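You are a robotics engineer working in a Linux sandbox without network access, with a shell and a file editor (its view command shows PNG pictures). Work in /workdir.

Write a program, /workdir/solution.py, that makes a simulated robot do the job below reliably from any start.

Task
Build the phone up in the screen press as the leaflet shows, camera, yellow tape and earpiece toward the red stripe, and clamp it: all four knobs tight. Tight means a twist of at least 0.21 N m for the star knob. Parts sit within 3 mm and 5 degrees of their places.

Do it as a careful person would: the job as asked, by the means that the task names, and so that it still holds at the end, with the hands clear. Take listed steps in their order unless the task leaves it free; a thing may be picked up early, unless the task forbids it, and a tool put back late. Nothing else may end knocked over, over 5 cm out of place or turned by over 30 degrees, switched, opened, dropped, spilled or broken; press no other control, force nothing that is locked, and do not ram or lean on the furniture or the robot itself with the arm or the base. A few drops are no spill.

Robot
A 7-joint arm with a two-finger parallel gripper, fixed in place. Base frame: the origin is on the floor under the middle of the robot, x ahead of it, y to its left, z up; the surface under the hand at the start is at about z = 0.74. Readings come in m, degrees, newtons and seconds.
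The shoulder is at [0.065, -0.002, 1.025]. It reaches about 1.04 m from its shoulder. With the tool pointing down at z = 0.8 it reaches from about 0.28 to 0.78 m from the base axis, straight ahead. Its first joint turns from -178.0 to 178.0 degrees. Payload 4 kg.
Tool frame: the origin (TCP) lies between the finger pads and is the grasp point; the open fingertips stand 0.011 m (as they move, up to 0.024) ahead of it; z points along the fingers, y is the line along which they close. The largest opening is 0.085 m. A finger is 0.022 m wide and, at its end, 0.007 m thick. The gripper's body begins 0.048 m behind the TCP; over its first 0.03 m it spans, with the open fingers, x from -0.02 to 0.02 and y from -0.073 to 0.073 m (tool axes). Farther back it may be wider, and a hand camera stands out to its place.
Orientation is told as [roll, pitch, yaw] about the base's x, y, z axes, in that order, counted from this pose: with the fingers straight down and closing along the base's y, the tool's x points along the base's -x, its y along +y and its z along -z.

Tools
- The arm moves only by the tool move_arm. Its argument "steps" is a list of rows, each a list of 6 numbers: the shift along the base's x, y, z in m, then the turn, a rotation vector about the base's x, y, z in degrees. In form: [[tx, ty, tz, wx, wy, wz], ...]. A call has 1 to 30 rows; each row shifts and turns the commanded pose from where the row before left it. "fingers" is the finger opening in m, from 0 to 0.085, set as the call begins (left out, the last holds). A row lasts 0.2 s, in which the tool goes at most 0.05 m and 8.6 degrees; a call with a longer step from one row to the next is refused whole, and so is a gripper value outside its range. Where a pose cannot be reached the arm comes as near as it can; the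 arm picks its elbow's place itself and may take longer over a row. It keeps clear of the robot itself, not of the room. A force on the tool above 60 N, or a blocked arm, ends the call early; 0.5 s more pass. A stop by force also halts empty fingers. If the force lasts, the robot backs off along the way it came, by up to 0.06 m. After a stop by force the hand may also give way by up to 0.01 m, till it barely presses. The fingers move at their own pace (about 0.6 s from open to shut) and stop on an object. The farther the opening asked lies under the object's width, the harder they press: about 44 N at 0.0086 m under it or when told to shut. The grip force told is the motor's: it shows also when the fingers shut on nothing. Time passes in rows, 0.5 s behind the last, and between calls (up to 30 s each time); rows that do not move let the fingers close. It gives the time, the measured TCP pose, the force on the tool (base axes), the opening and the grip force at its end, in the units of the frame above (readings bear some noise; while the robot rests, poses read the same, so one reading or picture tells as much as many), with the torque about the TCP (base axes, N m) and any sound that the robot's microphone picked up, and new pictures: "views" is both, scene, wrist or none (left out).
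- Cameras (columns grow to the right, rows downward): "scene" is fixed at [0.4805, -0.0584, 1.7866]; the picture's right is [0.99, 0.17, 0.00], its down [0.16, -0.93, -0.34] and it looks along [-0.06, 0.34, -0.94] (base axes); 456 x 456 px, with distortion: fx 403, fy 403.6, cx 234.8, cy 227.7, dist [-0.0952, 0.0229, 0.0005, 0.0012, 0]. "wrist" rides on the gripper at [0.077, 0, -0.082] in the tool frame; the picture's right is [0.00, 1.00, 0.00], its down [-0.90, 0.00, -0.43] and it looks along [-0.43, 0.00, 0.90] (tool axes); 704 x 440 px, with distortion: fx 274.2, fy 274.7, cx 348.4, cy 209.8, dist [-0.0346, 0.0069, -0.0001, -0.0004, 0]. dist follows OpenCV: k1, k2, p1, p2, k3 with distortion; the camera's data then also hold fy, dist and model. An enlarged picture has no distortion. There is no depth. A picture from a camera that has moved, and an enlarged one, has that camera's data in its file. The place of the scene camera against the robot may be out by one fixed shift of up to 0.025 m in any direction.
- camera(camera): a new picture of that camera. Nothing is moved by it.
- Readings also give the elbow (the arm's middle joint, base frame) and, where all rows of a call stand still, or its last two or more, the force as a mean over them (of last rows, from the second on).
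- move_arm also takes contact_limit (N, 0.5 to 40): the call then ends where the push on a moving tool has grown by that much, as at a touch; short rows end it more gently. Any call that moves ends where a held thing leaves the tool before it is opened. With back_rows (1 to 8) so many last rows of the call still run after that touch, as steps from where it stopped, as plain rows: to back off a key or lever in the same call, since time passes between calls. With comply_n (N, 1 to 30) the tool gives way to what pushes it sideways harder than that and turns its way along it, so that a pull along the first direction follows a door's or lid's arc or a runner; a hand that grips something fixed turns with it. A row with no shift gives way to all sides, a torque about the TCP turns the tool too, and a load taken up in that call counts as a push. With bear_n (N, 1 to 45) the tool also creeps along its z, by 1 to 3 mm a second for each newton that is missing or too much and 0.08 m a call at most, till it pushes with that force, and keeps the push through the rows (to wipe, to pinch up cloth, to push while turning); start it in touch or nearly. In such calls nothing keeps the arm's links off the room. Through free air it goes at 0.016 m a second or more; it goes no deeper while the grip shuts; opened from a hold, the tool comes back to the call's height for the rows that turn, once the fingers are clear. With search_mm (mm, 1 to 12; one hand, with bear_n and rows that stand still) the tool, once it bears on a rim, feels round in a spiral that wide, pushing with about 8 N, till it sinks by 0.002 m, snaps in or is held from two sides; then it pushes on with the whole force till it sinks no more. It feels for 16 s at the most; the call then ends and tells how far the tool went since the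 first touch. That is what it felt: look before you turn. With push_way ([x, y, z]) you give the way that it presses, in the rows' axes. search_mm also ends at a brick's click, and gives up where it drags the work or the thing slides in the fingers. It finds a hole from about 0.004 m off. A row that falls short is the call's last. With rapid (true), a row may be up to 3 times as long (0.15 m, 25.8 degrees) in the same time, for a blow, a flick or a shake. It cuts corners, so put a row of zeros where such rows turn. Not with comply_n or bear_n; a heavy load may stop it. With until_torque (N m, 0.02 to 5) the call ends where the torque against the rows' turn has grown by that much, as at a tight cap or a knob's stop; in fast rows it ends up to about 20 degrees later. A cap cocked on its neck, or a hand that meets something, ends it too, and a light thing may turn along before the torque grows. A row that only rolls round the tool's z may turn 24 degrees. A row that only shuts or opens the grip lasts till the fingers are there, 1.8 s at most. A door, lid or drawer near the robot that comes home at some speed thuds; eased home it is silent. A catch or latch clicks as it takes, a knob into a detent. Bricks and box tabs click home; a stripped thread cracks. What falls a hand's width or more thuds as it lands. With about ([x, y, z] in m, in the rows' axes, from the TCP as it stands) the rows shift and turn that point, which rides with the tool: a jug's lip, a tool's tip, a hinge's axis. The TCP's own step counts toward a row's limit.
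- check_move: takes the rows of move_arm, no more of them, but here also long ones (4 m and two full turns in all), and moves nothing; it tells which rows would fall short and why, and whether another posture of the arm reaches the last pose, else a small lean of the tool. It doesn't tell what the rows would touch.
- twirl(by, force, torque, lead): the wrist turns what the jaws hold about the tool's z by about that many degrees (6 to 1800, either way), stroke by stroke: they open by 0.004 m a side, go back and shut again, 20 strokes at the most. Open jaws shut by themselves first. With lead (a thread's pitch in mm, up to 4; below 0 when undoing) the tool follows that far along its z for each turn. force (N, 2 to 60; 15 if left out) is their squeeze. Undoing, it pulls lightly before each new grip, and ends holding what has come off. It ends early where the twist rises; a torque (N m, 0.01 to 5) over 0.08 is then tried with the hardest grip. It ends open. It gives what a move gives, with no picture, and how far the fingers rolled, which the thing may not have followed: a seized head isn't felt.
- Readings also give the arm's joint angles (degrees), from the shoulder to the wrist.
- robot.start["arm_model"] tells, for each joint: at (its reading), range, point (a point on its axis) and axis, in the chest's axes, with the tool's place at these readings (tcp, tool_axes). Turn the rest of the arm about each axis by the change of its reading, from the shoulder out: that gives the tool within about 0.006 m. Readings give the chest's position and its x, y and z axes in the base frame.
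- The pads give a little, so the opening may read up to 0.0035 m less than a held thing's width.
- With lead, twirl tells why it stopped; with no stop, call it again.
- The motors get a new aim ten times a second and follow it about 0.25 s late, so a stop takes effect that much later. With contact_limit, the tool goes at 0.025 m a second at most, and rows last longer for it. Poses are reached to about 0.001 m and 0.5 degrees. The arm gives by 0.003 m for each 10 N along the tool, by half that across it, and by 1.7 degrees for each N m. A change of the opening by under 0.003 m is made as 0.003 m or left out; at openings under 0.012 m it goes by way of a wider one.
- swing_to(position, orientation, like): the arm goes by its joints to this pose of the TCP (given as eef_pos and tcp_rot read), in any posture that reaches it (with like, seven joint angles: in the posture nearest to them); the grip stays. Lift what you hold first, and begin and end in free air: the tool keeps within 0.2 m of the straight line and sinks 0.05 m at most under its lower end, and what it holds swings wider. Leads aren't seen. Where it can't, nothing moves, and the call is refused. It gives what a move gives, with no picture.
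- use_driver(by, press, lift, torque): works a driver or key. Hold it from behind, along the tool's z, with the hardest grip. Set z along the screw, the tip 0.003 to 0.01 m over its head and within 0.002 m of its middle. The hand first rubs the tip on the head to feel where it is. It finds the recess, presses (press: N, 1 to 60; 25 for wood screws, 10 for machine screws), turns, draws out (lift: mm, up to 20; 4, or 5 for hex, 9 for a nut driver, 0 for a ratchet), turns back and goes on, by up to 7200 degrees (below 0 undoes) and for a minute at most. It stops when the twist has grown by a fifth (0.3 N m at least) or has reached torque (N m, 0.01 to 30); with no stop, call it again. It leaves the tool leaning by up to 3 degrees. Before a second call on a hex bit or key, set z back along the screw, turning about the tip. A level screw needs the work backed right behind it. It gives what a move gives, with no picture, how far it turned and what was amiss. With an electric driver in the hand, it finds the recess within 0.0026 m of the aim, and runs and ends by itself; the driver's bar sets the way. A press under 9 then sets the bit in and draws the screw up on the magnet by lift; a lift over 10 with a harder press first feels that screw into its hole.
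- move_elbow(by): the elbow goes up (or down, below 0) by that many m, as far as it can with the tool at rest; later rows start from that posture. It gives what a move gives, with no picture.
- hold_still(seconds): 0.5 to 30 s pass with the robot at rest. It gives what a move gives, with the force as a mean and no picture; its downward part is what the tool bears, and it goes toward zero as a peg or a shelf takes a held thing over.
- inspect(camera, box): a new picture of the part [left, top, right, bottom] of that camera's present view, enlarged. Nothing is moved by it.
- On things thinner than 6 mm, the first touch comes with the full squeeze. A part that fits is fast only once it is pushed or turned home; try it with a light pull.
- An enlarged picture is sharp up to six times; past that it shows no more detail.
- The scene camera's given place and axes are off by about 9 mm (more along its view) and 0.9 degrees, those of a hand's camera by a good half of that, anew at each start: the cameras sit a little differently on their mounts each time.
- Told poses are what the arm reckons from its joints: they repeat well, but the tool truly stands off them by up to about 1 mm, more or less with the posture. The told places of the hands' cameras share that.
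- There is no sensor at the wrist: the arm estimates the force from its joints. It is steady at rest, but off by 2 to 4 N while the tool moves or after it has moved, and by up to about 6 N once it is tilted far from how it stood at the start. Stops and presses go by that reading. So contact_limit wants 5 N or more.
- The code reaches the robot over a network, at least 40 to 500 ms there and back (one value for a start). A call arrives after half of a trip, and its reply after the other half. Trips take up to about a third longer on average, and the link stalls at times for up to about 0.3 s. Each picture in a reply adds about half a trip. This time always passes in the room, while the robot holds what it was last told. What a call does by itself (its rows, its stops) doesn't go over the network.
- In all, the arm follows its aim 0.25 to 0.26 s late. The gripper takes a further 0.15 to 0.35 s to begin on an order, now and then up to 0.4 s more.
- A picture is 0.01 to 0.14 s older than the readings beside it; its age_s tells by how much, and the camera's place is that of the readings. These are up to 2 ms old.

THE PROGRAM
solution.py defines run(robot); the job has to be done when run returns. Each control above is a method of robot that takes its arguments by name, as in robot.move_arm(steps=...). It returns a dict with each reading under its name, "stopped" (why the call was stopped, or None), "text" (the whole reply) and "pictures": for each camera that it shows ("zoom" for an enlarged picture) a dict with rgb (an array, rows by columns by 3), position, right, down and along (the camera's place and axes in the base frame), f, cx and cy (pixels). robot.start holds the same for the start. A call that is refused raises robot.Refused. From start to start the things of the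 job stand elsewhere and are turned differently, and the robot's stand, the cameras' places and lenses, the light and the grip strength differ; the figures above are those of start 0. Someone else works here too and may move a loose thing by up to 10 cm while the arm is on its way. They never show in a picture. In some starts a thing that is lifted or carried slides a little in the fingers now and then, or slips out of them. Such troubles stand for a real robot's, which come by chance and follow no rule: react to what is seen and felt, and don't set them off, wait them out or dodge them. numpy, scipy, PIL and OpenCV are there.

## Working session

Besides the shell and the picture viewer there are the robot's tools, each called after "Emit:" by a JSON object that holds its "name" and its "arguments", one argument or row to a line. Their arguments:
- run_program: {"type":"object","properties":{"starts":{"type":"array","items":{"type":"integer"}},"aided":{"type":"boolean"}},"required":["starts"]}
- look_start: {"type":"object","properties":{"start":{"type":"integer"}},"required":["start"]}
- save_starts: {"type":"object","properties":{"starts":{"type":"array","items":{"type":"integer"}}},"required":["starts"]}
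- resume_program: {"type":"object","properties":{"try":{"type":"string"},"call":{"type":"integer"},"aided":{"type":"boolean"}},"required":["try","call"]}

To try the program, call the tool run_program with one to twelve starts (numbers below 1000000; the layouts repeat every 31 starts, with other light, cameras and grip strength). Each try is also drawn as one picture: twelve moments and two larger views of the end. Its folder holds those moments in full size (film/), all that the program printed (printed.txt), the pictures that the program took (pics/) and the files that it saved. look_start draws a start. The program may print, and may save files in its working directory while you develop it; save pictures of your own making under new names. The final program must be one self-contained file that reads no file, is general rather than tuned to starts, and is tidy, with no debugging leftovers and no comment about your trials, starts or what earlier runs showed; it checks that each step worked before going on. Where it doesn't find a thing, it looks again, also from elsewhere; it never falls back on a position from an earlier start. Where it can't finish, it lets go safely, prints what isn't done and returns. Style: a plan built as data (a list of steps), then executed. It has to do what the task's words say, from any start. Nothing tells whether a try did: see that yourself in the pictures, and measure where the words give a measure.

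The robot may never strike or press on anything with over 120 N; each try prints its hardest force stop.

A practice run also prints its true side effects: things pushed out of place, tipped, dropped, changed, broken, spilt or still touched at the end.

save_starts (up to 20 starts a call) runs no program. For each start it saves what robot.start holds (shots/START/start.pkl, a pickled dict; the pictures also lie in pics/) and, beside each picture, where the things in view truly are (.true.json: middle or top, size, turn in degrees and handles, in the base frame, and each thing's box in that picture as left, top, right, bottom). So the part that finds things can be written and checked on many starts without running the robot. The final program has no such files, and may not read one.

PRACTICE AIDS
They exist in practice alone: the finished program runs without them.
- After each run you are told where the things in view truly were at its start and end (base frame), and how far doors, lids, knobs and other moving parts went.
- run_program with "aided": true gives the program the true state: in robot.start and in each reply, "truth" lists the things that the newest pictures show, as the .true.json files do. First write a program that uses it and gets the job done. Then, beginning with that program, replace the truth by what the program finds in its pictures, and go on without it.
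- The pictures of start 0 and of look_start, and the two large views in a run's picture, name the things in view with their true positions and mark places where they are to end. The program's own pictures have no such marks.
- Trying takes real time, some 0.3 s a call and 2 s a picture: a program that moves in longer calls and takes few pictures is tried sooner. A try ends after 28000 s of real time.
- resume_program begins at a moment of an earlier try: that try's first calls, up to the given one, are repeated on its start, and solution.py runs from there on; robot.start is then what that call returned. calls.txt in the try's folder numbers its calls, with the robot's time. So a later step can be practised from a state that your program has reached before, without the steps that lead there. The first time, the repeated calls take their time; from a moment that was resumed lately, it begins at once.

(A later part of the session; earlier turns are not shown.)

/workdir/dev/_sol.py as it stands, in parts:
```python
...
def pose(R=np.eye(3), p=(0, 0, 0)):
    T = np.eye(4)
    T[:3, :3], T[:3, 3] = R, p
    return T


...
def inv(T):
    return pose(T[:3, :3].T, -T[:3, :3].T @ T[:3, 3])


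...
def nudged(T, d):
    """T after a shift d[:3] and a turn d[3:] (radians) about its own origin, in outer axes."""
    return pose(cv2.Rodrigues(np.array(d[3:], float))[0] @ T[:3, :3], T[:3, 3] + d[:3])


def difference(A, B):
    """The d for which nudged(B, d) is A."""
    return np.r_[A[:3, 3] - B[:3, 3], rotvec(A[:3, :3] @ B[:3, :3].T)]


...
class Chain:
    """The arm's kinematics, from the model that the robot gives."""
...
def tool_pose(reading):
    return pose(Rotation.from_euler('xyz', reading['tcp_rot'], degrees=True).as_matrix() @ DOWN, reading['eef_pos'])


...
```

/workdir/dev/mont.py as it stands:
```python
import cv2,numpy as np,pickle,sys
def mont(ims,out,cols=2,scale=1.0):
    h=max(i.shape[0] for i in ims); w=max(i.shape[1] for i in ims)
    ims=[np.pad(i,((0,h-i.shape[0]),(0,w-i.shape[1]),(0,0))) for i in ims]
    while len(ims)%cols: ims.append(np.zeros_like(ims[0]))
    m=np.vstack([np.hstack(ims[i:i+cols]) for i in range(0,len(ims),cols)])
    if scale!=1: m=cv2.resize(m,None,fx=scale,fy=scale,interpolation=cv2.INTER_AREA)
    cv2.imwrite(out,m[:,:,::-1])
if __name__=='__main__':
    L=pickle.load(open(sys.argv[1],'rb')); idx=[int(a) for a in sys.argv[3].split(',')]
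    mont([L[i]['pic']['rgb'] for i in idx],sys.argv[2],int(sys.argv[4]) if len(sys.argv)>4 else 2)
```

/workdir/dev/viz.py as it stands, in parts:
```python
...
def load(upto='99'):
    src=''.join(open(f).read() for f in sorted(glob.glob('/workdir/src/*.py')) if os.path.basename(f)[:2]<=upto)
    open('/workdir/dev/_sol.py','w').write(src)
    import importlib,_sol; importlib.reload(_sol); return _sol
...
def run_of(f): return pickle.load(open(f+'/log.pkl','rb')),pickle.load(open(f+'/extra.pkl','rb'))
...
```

```bash
cd /workdir && python3 - <<'E'
import sys; sys.path.insert(0,'/workdir/dev')
from viz import *
S=load('89'); np.set_printoptions(suppress=True,precision=2,linewidth=190)
L,E=run_of('/workdir/runs/027_start2')
R={c:o for c,n,k,o in E['reads'] if 'eef_pos' in o}
ch=S.Chain(E['start'])
N=S.pose(np.array([[0,1,0],[-.9,0,-.43],[-.43,0,.9]]).T,(.077,0,-.082)); N[:3,:3]=S.Rotation.from_matrix(N[:3,:3]).as_matrix()
for i,l in enumerate(L[:66]):
    c=max(c for c in R if c<=l['call']); p=l['pic']; o=R[c]
    told=S.pose(S.Rotation.from_matrix(np.column_stack([p['right'],p['down'],p['along']])).as_matrix(),p['position'])
    T=S.tool_pose(o); C=S.inv(T)@told; d=S.difference(C,N)
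    print(i,l['call']-c,l['tag'][:7],'C',d[:3]*1e3,np.degrees(d[3:]),'world',T[:3,:3]@d[:3]*1e3,o['tcp_rot'],p['age_s'],np.array(p['position'])*1e3)
np.set_printoptions(precision=7); print(L[20]['pic'])
E
```

```text
0 1 sweep C [0.51 0.03 0.2 ] [-0.02 -0.05  0.1 ] world [-0.39  0.32 -0.2 ] [-0.1, 0.0, -36.0] 0.034 [ 302.9  466.9 1121.6]
1 1 sweep C [ 0.54  0.33 -0.1 ] [ 0.   -0.11  0.08] world [-0.41  0.48  0.1 ] [0.0, 0.0, -18.1] 0.016 [ 147.   519.1 1122.4]
2 1 sweep C [ 0.6   0.69 -0.  ] [-0.03 -0.01  0.05] world [-0.6   0.69  0.  ] [-0.1, 0.0, -0.2] 0.04 [ -17.7  521.1 1122.3]
3 1 sweep C [ 0.57 -0.1   0.04] [-0.02 -0.01  0.02] world [-0.42  0.4  -0.03] [0.0, 0.1, -53.9] 0.034 [ 434.9  368.2 1122.4]
4 1 sweep C [ 0.95 -0.49 -0.1 ] [-0.12 -0.03  0.06] world [-0.76  0.75  0.1 ] [-0.1, 0.0, -71.7] 0.039 [ 529.6  234.2 1122.4]
5 1 sweep C [ 0.5  -0.61  0.2 ] [-0.12 -0.01  0.07] world [-0.61  0.5  -0.2 ] [-0.1, 0.0, -89.9] 0.037 [ 579.2   77.6 1122. ]
6 1 sweep C [ 0.06 -0.67 -0.24] [-0.12  0.1   0.06] world [-0.62  0.27  0.23] [0.1, -0.1, -107.7] 0.018 [ 577.6  -86.8 1122.2]
7 1 calibra C [ 0.4  -0.78 -0.01] [-0.11  0.03  0.02] world [-0.68  0.56  0.  ] [0.3, 0.0, -102.6] 0.048 [350.7 532.2 992.2]
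8 1 calibra C [-0.68  0.38  0.07] [0.12 0.13 0.03] world [-0.65  0.43 -0.07] [-0.1, 0.2, 117.8] 0.039 [378.3 324.9 992.7]
9 1 calibra C [0.4  0.99 0.  ] [ 0.03 -0.05  0.03] world [-0.02  1.02  0.31] [19.5, -3.4, -22.9] 0.027 [182.1 399.7 972.3]
10 1 calibra C [ 0.57  0.12 -0.1 ] [-0.03 -0.04  0.08] world [-0.34  0.47  0.1 ] [-0.1, 0.0, -42.4] 0.027 [244.8 498.8 992.7]
11 1 calibra C [-0.07 -0.98  0.14] [-0.11  0.16  0.03] world [-0.64  0.75 -0.07] [-5.1, 14.1, -143.0] 0.021 [ 380.9  437.3 1011.5]
12 1 calibra C [-0.68  0.51  0.06] [0.06 0.1  0.01] world [-0.36  0.77  0.06] [-5.3, -14.4, 78.5] 0.042 [272.4 265.3 957.1]
13 1 calibra C [-0.99 -0.   -0.16] [0.08 0.1  0.01] world [-0.71  0.69  0.12] [9.7, 1.7, 137.5] 0.046 [430.7 382.6 992.5]
14 1 examine C [-0.96  0.4  -0.27] [0.09 0.09 0.04] world [-0.85  0.6   0.27] [0.1, 0.1, 122.0] 0.018 [551.4 125.  908.5]
15 2 examine C [-0.96  0.4  -0.27] [0.09 0.09 0.04] world [-0.85  0.6   0.27] [0.1, 0.1, 122.0] 0.033 [551.4 125.  908.5]
16 1 examine C [ 0.61 -0.29 -0.06] [-0.13  0.    0.06] world [-0.19  0.65  0.07] [0.0, 0.1, -98.3] 0.044 [510.3 251.2 908.5]
17 1 pick C [-0.95 -0.32 -0.07] [0.04 0.09 0.03] world [-0.41  0.92  0.07] [0.0, 0.1, 133.1] 0.021 [566.5 125.4 900.9]
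18 1 regard C [-0.66 -0.05 -0.07] [0.02 0.1  0.01] world [-0.41  0.52  0.07] [0.0, 0.1, 133.1] 0.018 [566.3 125.  865.9]
19 1 regard C [0.78 0.16 0.26] [-0.09 -0.05  0.09] world [-0.44  0.66 -0.26] [0.1, -0.4, -45.3] 0.044 [249.2 552.8 893.6]
20 2 sight C [0.78 0.16 0.26] [-0.09 -0.05  0.09] world [-0.44  0.66 -0.26] [0.1, -0.4, -45.3] 0.037 [249.2 552.8 893.6]
21 1 regard C [ 0.64  0.   -0.15] [-0.06 -0.05  0.05] world [-0.45  0.45  0.14] [0.3, -0.4, -44.9] 0.015 [248.7 552.3 879.7]
22 2 sight C [ 0.64  0.   -0.15] [-0.06 -0.05  0.05] world [-0.45  0.45  0.14] [0.3, -0.4, -44.9] 0.018 [248.7 552.3 879.7]
23 1 regard C [ 0.56  0.21 -0.14] [-0.1  -0.03  0.03] world [-0.25  0.55  0.14] [0.2, -0.4, -44.9] 0.039 [249.5 552.4 866.3]
24 1 inspect C [0.75 0.02 0.04] [-0.1  -0.07  0.03] world [-0.39  0.64 -0.03] [0.0, 0.1, -56.6] 0.023 [258.7 555.5 926.3]
25 1 inspect C [-1.08 -0.22 -0.17] [0.01 0.21 0.07] world [-0.97  0.52  0.17] [-0.1, 0.1, 163.3] 0.043 [385.5 478.8 926.4]
26 1 examine C [-0.96 -0.02 -0.13] [0.06 0.12 0.1 ] world [-0.74  0.61  0.13] [0.0, -0.1, 141.7] 0.026 [663.7 -21.7 899.9]
27 2 examine C [-0.96 -0.02 -0.13] [0.06 0.12 0.1 ] world [-0.74  0.61  0.13] [0.0, -0.1, 141.7] 0.025 [663.7 -21.7 899.9]
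28 1 examine C [ 0.46 -0.34  0.07] [-0.1  0.   0.1] world [-0.43  0.38 -0.07] [0.2, 0.2, -78.5] 0.027 [583.   82.8 900.5]
29 1 pick C [-0.21  0.77  0.07] [0.03 0.02 0.03] world [-0.22  0.77 -0.07] [0.1, -0.1, 31.1] 0.02 [536.7 -27.9 891.8]
30 1 regard C [ 0.19  0.31 -0.13] [0.06 0.01 0.  ] world [-0.32  0.17  0.13] [0.1, -0.1, 31.1] 0.046 [537.1 -28.2 857.4]
31 1 regard C [-0.91 -0.15  0.13] [0.07 0.19 0.07] world [-0.54  0.75 -0.13] [-0.1, 0.1, 135.1] 0.039 [413.  309.9 893.5]
32 2 sight C [-0.84 -0.08  0.13] [0.07 0.19 0.07] world [-0.54  0.65 -0.13] [-0.1, 0.1, 135.1] 0.035 [413.  309.8 893.5]
33 1 regard C [-1.05 -0.   -0.2 ] [0.03 0.19 0.07] world [-0.74  0.75  0.2 ] [-0.2, 0.3, 135.0] 0.016 [412.3 310.5 879.3]
34 2 sight C [-1.05 -0.   -0.2 ] [0.03 0.19 0.07] world [-0.74  0.75  0.2 ] [-0.2, 0.3, 135.0] 0.022 [412.3 310.5 879.3]
35 1 regard C [-1.13 -0.07 -0.1 ] [0.05 0.13 0.03] world [-0.75  0.85  0.1 ] [0.1, -0.3, 135.0] 0.016 [413.1 309.8 878.5]
36 2 sight C [-1.13 -0.07 -0.1 ] [0.05 0.13 0.03] world [-0.75  0.85  0.1 ] [0.1, -0.3, 135.0] 0.021 [413.1 309.8 878.5]
37 1 regard C [-1.06 -0.29 -0.04] [0.04 0.13 0.01] world [-0.55  0.95  0.06] [0.1, -1.0, 135.1] 0.04 [414.4 309.5 878. ]
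38 2 sight C [-1.06 -0.29 -0.04] [0.04 0.13 0.01] world [-0.55  0.95  0.06] [0.1, -1.0, 135.1] 0.045 [414.4 309.5 878. ]
39 1 regard C [-0.85 -0.07  0.01] [0.11 0.15 0.06] world [-0.55  0.65  0.01] [-0.1, -1.4, 135.0] 0.04 [415.6 308.5 877.2]
40 2 sight C [-0.85 -0.07  0.01] [0.11 0.16 0.06] world [-0.55  0.65  0.01] [-0.1, -1.4, 135.0] 0.026 [415.6 308.5 877.2]
41 1 regard C [-0.85 -0.07  0.05] [0.1  0.09 0.03] world [-0.55  0.65 -0.03] [0.0, -1.3, 135.0] 0.026 [415.2 308.1 869.9]
42 1 regard C [-0.91  0.28  0.12] [0.1  0.17 0.07] world [-0.85  0.45 -0.09] [-0.1, -1.4, 135.0] 0.017 [415.5 308.3 879.8]
43 2 sight C [-0.91  0.28  0.12] [0.1  0.17 0.07] world [-0.85  0.45 -0.09] [-0.1, -1.4, 135.0] 0.032 [415.5 308.3 879.8]
44 1 regard C [-0.99  0.07  0.05] [0.1  0.14 0.05] world [-0.75  0.65 -0.03] [0.0, -1.3, 135.0] 0.017 [414.6 307.7 876.9]
45 2 sight C [-0.99  0.07 -0.05] [0.1  0.14 0.05] world [-0.75  0.65  0.07] [0.0, -1.3, 135.0] 0.033 [414.6 307.7 877. ]
46 1 regard C [-1.06 -0.14  0.16] [0.07 0.16 0.03] world [-0.65  0.85 -0.13] [-0.1, -1.3, 135.0] 0.03 [414.9 308.  864.8]
47 1 inspect C [-0.79 -0.11  0.23] [0.02 0.09 0.03] world [-0.44  0.66 -0.23] [0.2, 0.1, 131.4] 0.046 [413.6 313.3 926.5]
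48 1 inspect C [ 0.48 -0.47 -0.34] [-0.1   0.07  0.06] world [-0.48  0.47  0.33] [0.1, -0.1, -88.9] 0.036 [345.7 447.7 926.7]
49 1 examine C [ 0.03 -1.27  0.17] [-0.1   0.1   0.03] world [-0.93  0.86 -0.17] [0.0, 0.2, -131.4] 0.032 [589.8 326.5 908.4]
50 2 examine C [ 0.03 -1.27  0.17] [-0.1   0.1   0.03] world [-0.93  0.86 -0.17] [0.0, 0.2, -131.4] 0.048 [589.8 326.5 908.4]
51 1 examine C [0.41 0.8  0.23] [ 0.07 -0.07  0.11] world [-0.53  0.73 -0.23] [0.0, 0.1, 8.7] 0.029 [479.6 250.6 908.5]
52 1 pick C [-0.76 -0.52 -0.3 ] [-0.03  0.14  0.08] world [-0.6  0.7  0.3] [-0.1, 0.0, 164.9] 0.048 [620.8 249.6 901. ]
53 1 regard C [-0.74 -0.42  0.1 ] [-0.02  0.14  0.08] world [-0.6  0.6 -0.1] [-0.1, 0.0, 164.9] 0.048 [620.4 250.4 866.2]
54 1 regard C [ 0.85  0.08 -0.17] [-0.05 -0.05  0.08] world [-0.54  0.66  0.17] [0.2, -0.2, -45.2] 0.033 [344.3 458.3 894.2]
55 2 sight C [ 0.85  0.08 -0.17] [-0.05 -0.05  0.08] world [-0.54  0.66  0.17] [0.2, -0.2, -45.2] 0.025 [344.3 458.3 894.2]
56 1 regard C [ 0.57 -0.07  0.15] [-0.04  0.01  0.08] world [-0.45  0.35 -0.16] [0.3, -0.4, -44.9] 0.047 [343.8 457.9 879.1]
57 2 sight C [ 0.57 -0.07  0.15] [-0.04  0.    0.08] world [-0.45  0.35 -0.16] [0.3, -0.4, -44.9] 0.029 [343.8 457.9 879.1]
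58 1 regard C [ 0.78 -0.14 -0.17] [-0.06 -0.05  0.02] world [-0.65  0.45  0.17] [-0.1, -0.2, -45.1] 0.031 [344.6 458.1 879.6]
59 2 sight C [ 0.78 -0.14 -0.27] [-0.06 -0.05  0.02] world [-0.65  0.45  0.27] [-0.1, -0.2, -45.1] 0.026 [344.6 458.1 879.7]
60 1 regard C [0.64 0.12 0.09] [-0.05 -0.02  0.09] world [-0.37  0.53 -0.1 ] [-0.1, -0.3, -44.6] 0.031 [344.2 458.3 879.7]
61 2 sight C [0.57 0.19 0.09] [-0.05 -0.02  0.09] world [-0.27  0.53 -0.1 ] [-0.1, -0.3, -44.6] 0.047 [344.3 458.3 879.7]
62 1 regard C [ 0.56  0.05 -0.04] [-0.09 -0.04  0.  ] world [-0.37  0.43  0.04] [-0.1, -0.4, -44.6] 0.048 [344.8 458.3 879.6]
63 2 sight C [ 0.64 -0.02 -0.04] [-0.09 -0.04  0.  ] world [-0.47  0.43  0.04] [-0.1, -0.4, -44.6] 0.044 [344.7 458.3 879.6]
64 1 regard C [0.92 0.12 0.12] [-0.03 -0.08  0.07] world [-0.57  0.73 -0.12] [-0.2, -0.5, -44.6] 0.021 [344.2 458.4 869.1]
65 1 regard C [ 0.42 -0.09 -0.14] [-0.08 -0.04  0.01] world [-0.37  0.23  0.14] [-0.1, -0.4, -44.6] 0.022 [343.9 458.8 882.3]
{'position': array([0.2492, 0.5528, 0.8936]), 'right': array([0.7119, 0.7023, 0.0033]), 'down': array([ 0.6303, -0.6409,  0.4381]), 'along': array([ 0.3098, -0.3099, -0.8989]), 'f': 399.4, 'cx': 450.8, 'cy': 120.7, 'age_s': 0.037, 'rgb': None}
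```

```bash
cd /workdir && python3 - <<'E'
import sys; sys.path.insert(0,'/workdir/dev')
from viz import *
S=load('89'); np.set_printoptions(suppress=True,precision=2,linewidth=190)
from scipy.optimize import least_squares
for s in (0,1,2,4):
    L,E=run_of('/workdir/runs/027_start%d'%s)
    R={c:o for c,n,k,o in E['reads'] if 'eef_pos' in o}
    d=[np.array(R[c+1]['eef_pos'])-k['position'] for c,n,k,o in E['reads'] if n=='swing_to' and not o['stopped'] and any(c2==c+1 and n2=='hold_still' for c2,n2,_,_ in E['reads'])]
    pairs=[]
    for l in L:
        c=max(c for c in R if c<=l['call']); p=l['pic']
        pairs.append((S.tool_pose(R[c]),S.pose(S.Rotation.from_matrix(np.column_stack([p['right'],p['down'],p['along']])).as_matrix(),p['position'])))
    C=S.inv(pairs[0][0])@pairs[0][1]; w=np.array([1,1,1,.1,.1,.1])
    for n in (14,100):
        f=lambda d:np.concatenate([S.difference(S.nudged(T,d[:6])@S.nudged(C,d[6:]),t)*w for T,t in pairs[:n]]+[0.2*d[:6]*w])
        r=least_squares(f,np.zeros(12),x_scale=1e-3)
        print(s,n,'swing err',np.mean(d,0)*1e3,np.std(d,0)*1e3,'bias',r.x[:3]*1e3,np.degrees(r.x[3:6]),'cam',S.nudged(C,r.x[6:])[:3,3]*1e3,'res',r.fun[:-6].reshape(-1,6).std(0)*1e3)
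E
grep -v '^$' runs/027_start4/printed.txt | grep -v '^ sight' | cut -c1-150 | head -70
```

```text
0 14 swing err [ 0.08 -0.07  0.05] [0.28 0.38 0.29] bias [ 0.45 -0.62  0.63] [-0.02 -0.05  0.01] cam [ 76.87  -0.09 -81.4 ] res [0.11 0.2  0.18 0.05 0.05 0.05]
0 100 swing err [ 0.08 -0.07  0.05] [0.28 0.38 0.29] bias [ 0.42 -0.72  0.82] [-0.   -0.05 -0.01] cam [ 76.91  -0.   -81.19] res [0.15 0.15 0.15 0.05 0.05 0.06]
1 14 swing err [ 0.04 -0.1  -0.04] [0.34 0.33 0.24] bias [-0.37  0.36  0.23] [-0.03  0.   -0.09] cam [ 76.91  -0.2  -81.72] res [0.15 0.2  0.13 0.04 0.06 0.05]
1 100 swing err [ 0.04 -0.1  -0.04] [0.34 0.33 0.24] bias [-0.39  0.4   0.38] [-0.01 -0.02  0.02] cam [ 76.91   0.04 -81.57] res [0.14 0.15 0.19 0.06 0.05 0.05]
2 14 swing err [ 0.02 -0.11 -0.03] [0.36 0.35 0.24] bias [-0.46  0.54  1.07] [-0.02 -0.08  0.06] cam [ 76.88   0.08 -80.99] res [0.12 0.16 0.15 0.06 0.06 0.05]
2 100 swing err [ 0.02 -0.11 -0.03] [0.36 0.35 0.24] bias [-0.43  0.58  1.09] [-0.01 -0.08  0.03] cam [ 76.89   0.02 -80.95] res [0.15 0.16 0.18 0.04 0.05 0.05]
4 14 swing err [ 0.03 -0.02  0.07] [0.26 0.26 0.24] bias [0.12 0.81 0.58] [-0.   -0.04  0.08] cam [ 76.8    0.13 -81.46] res [0.17 0.17 0.12 0.04 0.06 0.04]
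4 100 swing err [ 0.03 -0.02  0.07] [0.26 0.26 0.24] bias [0.1  0.82 0.61] [ 0.   -0.04 -0.  ] cam [ 76.91   0.01 -81.46] res [0.14 0.16 0.16 0.04 0.05 0.05]
 calibrate #42 p13 [439.1 326.5 759.3] yaw -45.1 tilt 0.0
== corner stops
 examine_small #49 p16 STOP True [583.4 320.9 750.8] yaw 3.9 tilt 0.0
 choose #49 p16 w21+12 0>0 seat
 regard #60 p18 0.83 [-0.09 -0.18  0.01 -0.01 -0.06 -0.08] op 20.8
 pick #61 p18 True 0.83 op 20.8 grip 43
 regard #66 p19 0.83 [ 0.15 -0.    0.01 -0.   -0.13 -0.06] op 20.8
 regard #76 p21 0.84 [-0.15 -0.15  0.01 -0.01 -0.12 -0.03] op 20.8
 regard #86 p23 0.75 [-0.09 -0.18  0.01 -0.02 -0.11  0.  ] op 20.8
 regard #96 p25 0.77 [-0.01 -0.08  0.01 -0.01 -0.1   0.02] op 20.8
 regard #106 p27 0.81 [-0.02 -0.07  0.01 -0.02 -0.11  0.03] op 20.8
 lower #114 p28 short 0.3 lag [ 0.1  -0.1   3.28] F [-1.6 -1.3  6.2]
 regard #116 p29 0.81 [-0.14 -0.02  0.02 -0.01 -0.14  0.08] op 20.8
 let_go #116 [-65.9 -32.3   0.1] yaw -0.0 tilt 0.4 F [-1.7 -1.4  6.4]
 inspect #131 p33 False 0.00 off 4.2 [ 0.   -4.24  0.  ] [0. 0. 0.]
corner stops: the part does not sit in its seat
 examine_small #140 p36 STOP True [369.8 350.  772.8] yaw 44.8 tilt 180.0
 choose #140 p36 w21+12 30>48 down [  1.5 635.4 758.5] yaw 95.5 tilt 101.7
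 regard #152 p38 0.32 [-0.22 -0.99  0.07 -0.    0.   -0.01] op 21.2
 pick #153 p38 True 0.32 op 21.2 grip 36
 regard #158 p39 0.34 [-0.32  0.1  -0.28 -0.   -0.05  0.01] op 21.2
 let_go #160 [-528.   -90.8    0.1] yaw 140.6 tilt 101.7 F [ 1.5 -0.6  2.9]
 examine_small #172 p42 STOP True [ -8.3 637.  757. ] yaw 132.8 tilt 90.9
 choose #172 p42 w21+12 21>21 down [  4.2 644.6 752.7] yaw -178.6 tilt 48.9
 regard #183 p44 0.58 [-0.13 -0.02  0.    0.01  0.05 -0.07] op 21.2
 pick #184 p44 True 0.58 op 21.2 grip 35
 regard #187 p45 0.72 [ 0.07  0.03 -0.    0.01 -0.03 -0.1 ] op 21.2
 let_go #189 [-532.2  -82.7   -6.2] yaw -133.7 tilt 48.9 F [1.  0.2 0.4]
 examine_small #199 p48 STOP True [  9.3 646.2 750.1] yaw 179.9 tilt 35.4
 choose #199 p48 w21+12 30>5 seat
   REFUSED swing_to it found no way there; nothing moved
 regard #211 p50 0.54 [-0.32 -0.01 -0.01 -0.01  0.09  0.02] op 21.2
 pick #212 p50 True 0.54 op 21.2 grip 36
 regard #216 p51 0.82 [ 0.07 -0.22  0.01 -0.01 -0.08  0.05] op 20.8
 regard #226 p53 0.82 [-0.02 -0.1   0.01 -0.01 -0.1   0.03] op 20.8
 regard #236 p55 0.87 [-0.    0.03  0.01 -0.01 -0.11  0.05] op 20.8
 regard #246 p57 0.87 [-0.03 -0.02  0.01 -0.01 -0.09  0.04] op 20.8
 regard #256 p59 0.86 [ 0.01 -0.    0.01 -0.01 -0.1   0.03] op 20.8
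 lower #264 p60 short -0.9 lag [-1.44 -0.03  2.14] F [-1.1 -1.7  4.6]
 regard #266 p61 0.80 [-0.06 -0.01 -0.   -0.01  0.07  0.03] op 20.8
 let_go #266 [-66.7 -32.4  -0.9] yaw -0.1 tilt 0.2 F [-1.2 -1.7  4.5]
 inspect #275 p63 True 1.00 off 0.4 [ 0.17 -0.18  0.05] [0.1 0.1 0.9]
 examine_small #285 p68 STOP True [356.6 271.8 747.3] yaw -157.5 tilt 90.0
 choose #285 p68 w21+12 40>47 down [596.1  65.2 765. ] yaw -101.3 tilt 21.1
 pick #291 p69 False 0.00 op 32.8 grip 0
corner stops: the part is not where it was
 examine_small #295 p70 STOP False [356.6 271.8 747.3] yaw -157.5 tilt 90.0
 examine_small #303 p73 STOP True [756.7 -38.7 750.3] yaw -66.6 tilt 42.7
 choose #303 p73 w30+12 2>2 down [  5.8 640.2 750.7] yaw 127.8 tilt 46.1
 regard #314 p75 0.53 [-0.54  0.21 -0.58  0.01  0.65 -0.03] op 29.6
 pick #315 p75 True 0.53 op 29.6 grip 43
 regard #320 p76 0.47 [-0.1   0.07 -0.01  0.    0.12 -0.02] op 29.6
 let_go #322 [-528.4  -84.9   -8.4] yaw 172.8 tilt 45.9 F [ 1.3 -0.2  0.3]
 examine_small #332 p79 STOP True [  5.8 640.3 750.3] yaw 131.5 tilt 42.7
 choose #332 p79 w30+12 23>20 seat
 regard #343 p81 0.69 [-0.13 -0.28  0.01  0.01  0.14 -0.03] op 29.6
 pick #344 p81 True 0.69 op 29.6 grip 43
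corner stops: no clear way for the arm
 let_go #344 [-529.1  -85.    20.6] yaw 177.4 tilt 42.9 F [ 2.4  1.  -1.1]
 examine_small #357 p85 STOP True [-56.2 656.3 747.3] yaw 21.9 tilt 90.0
 choose #357 p85 w23+12 50>41 down [  2.5 646.  759.5] yaw -140.6 tilt 52.8
   REFUSED swing_to it found no way there; nothing moved
   REFUSED swing_to it found no way there; nothing moved
 regard #372 p87 0.69 [-0.85 -0.75 -0.54 -0.01 -0.67  0.06] op 22.8
 pick #373 p87 True 0.69 op 22.8 grip 43
   REFUSED swing_to it found no way there; nothing moved
   REFUSED swing_to it found no way there; nothing moved
 regard #380 p88 0.76 [ 0.01  0.04 -0.03 -0.02  0.32  0.06] op 22.8
 let_go #382 [-534.7  -82.8    0.3] yaw -95.1 tilt 52.8 F [ 1.8 -0.8 -0.6]
 examine_small #389 p89 STOP False [  0.2 640.2 758.8] yaw 0.0 tilt 0.0
```

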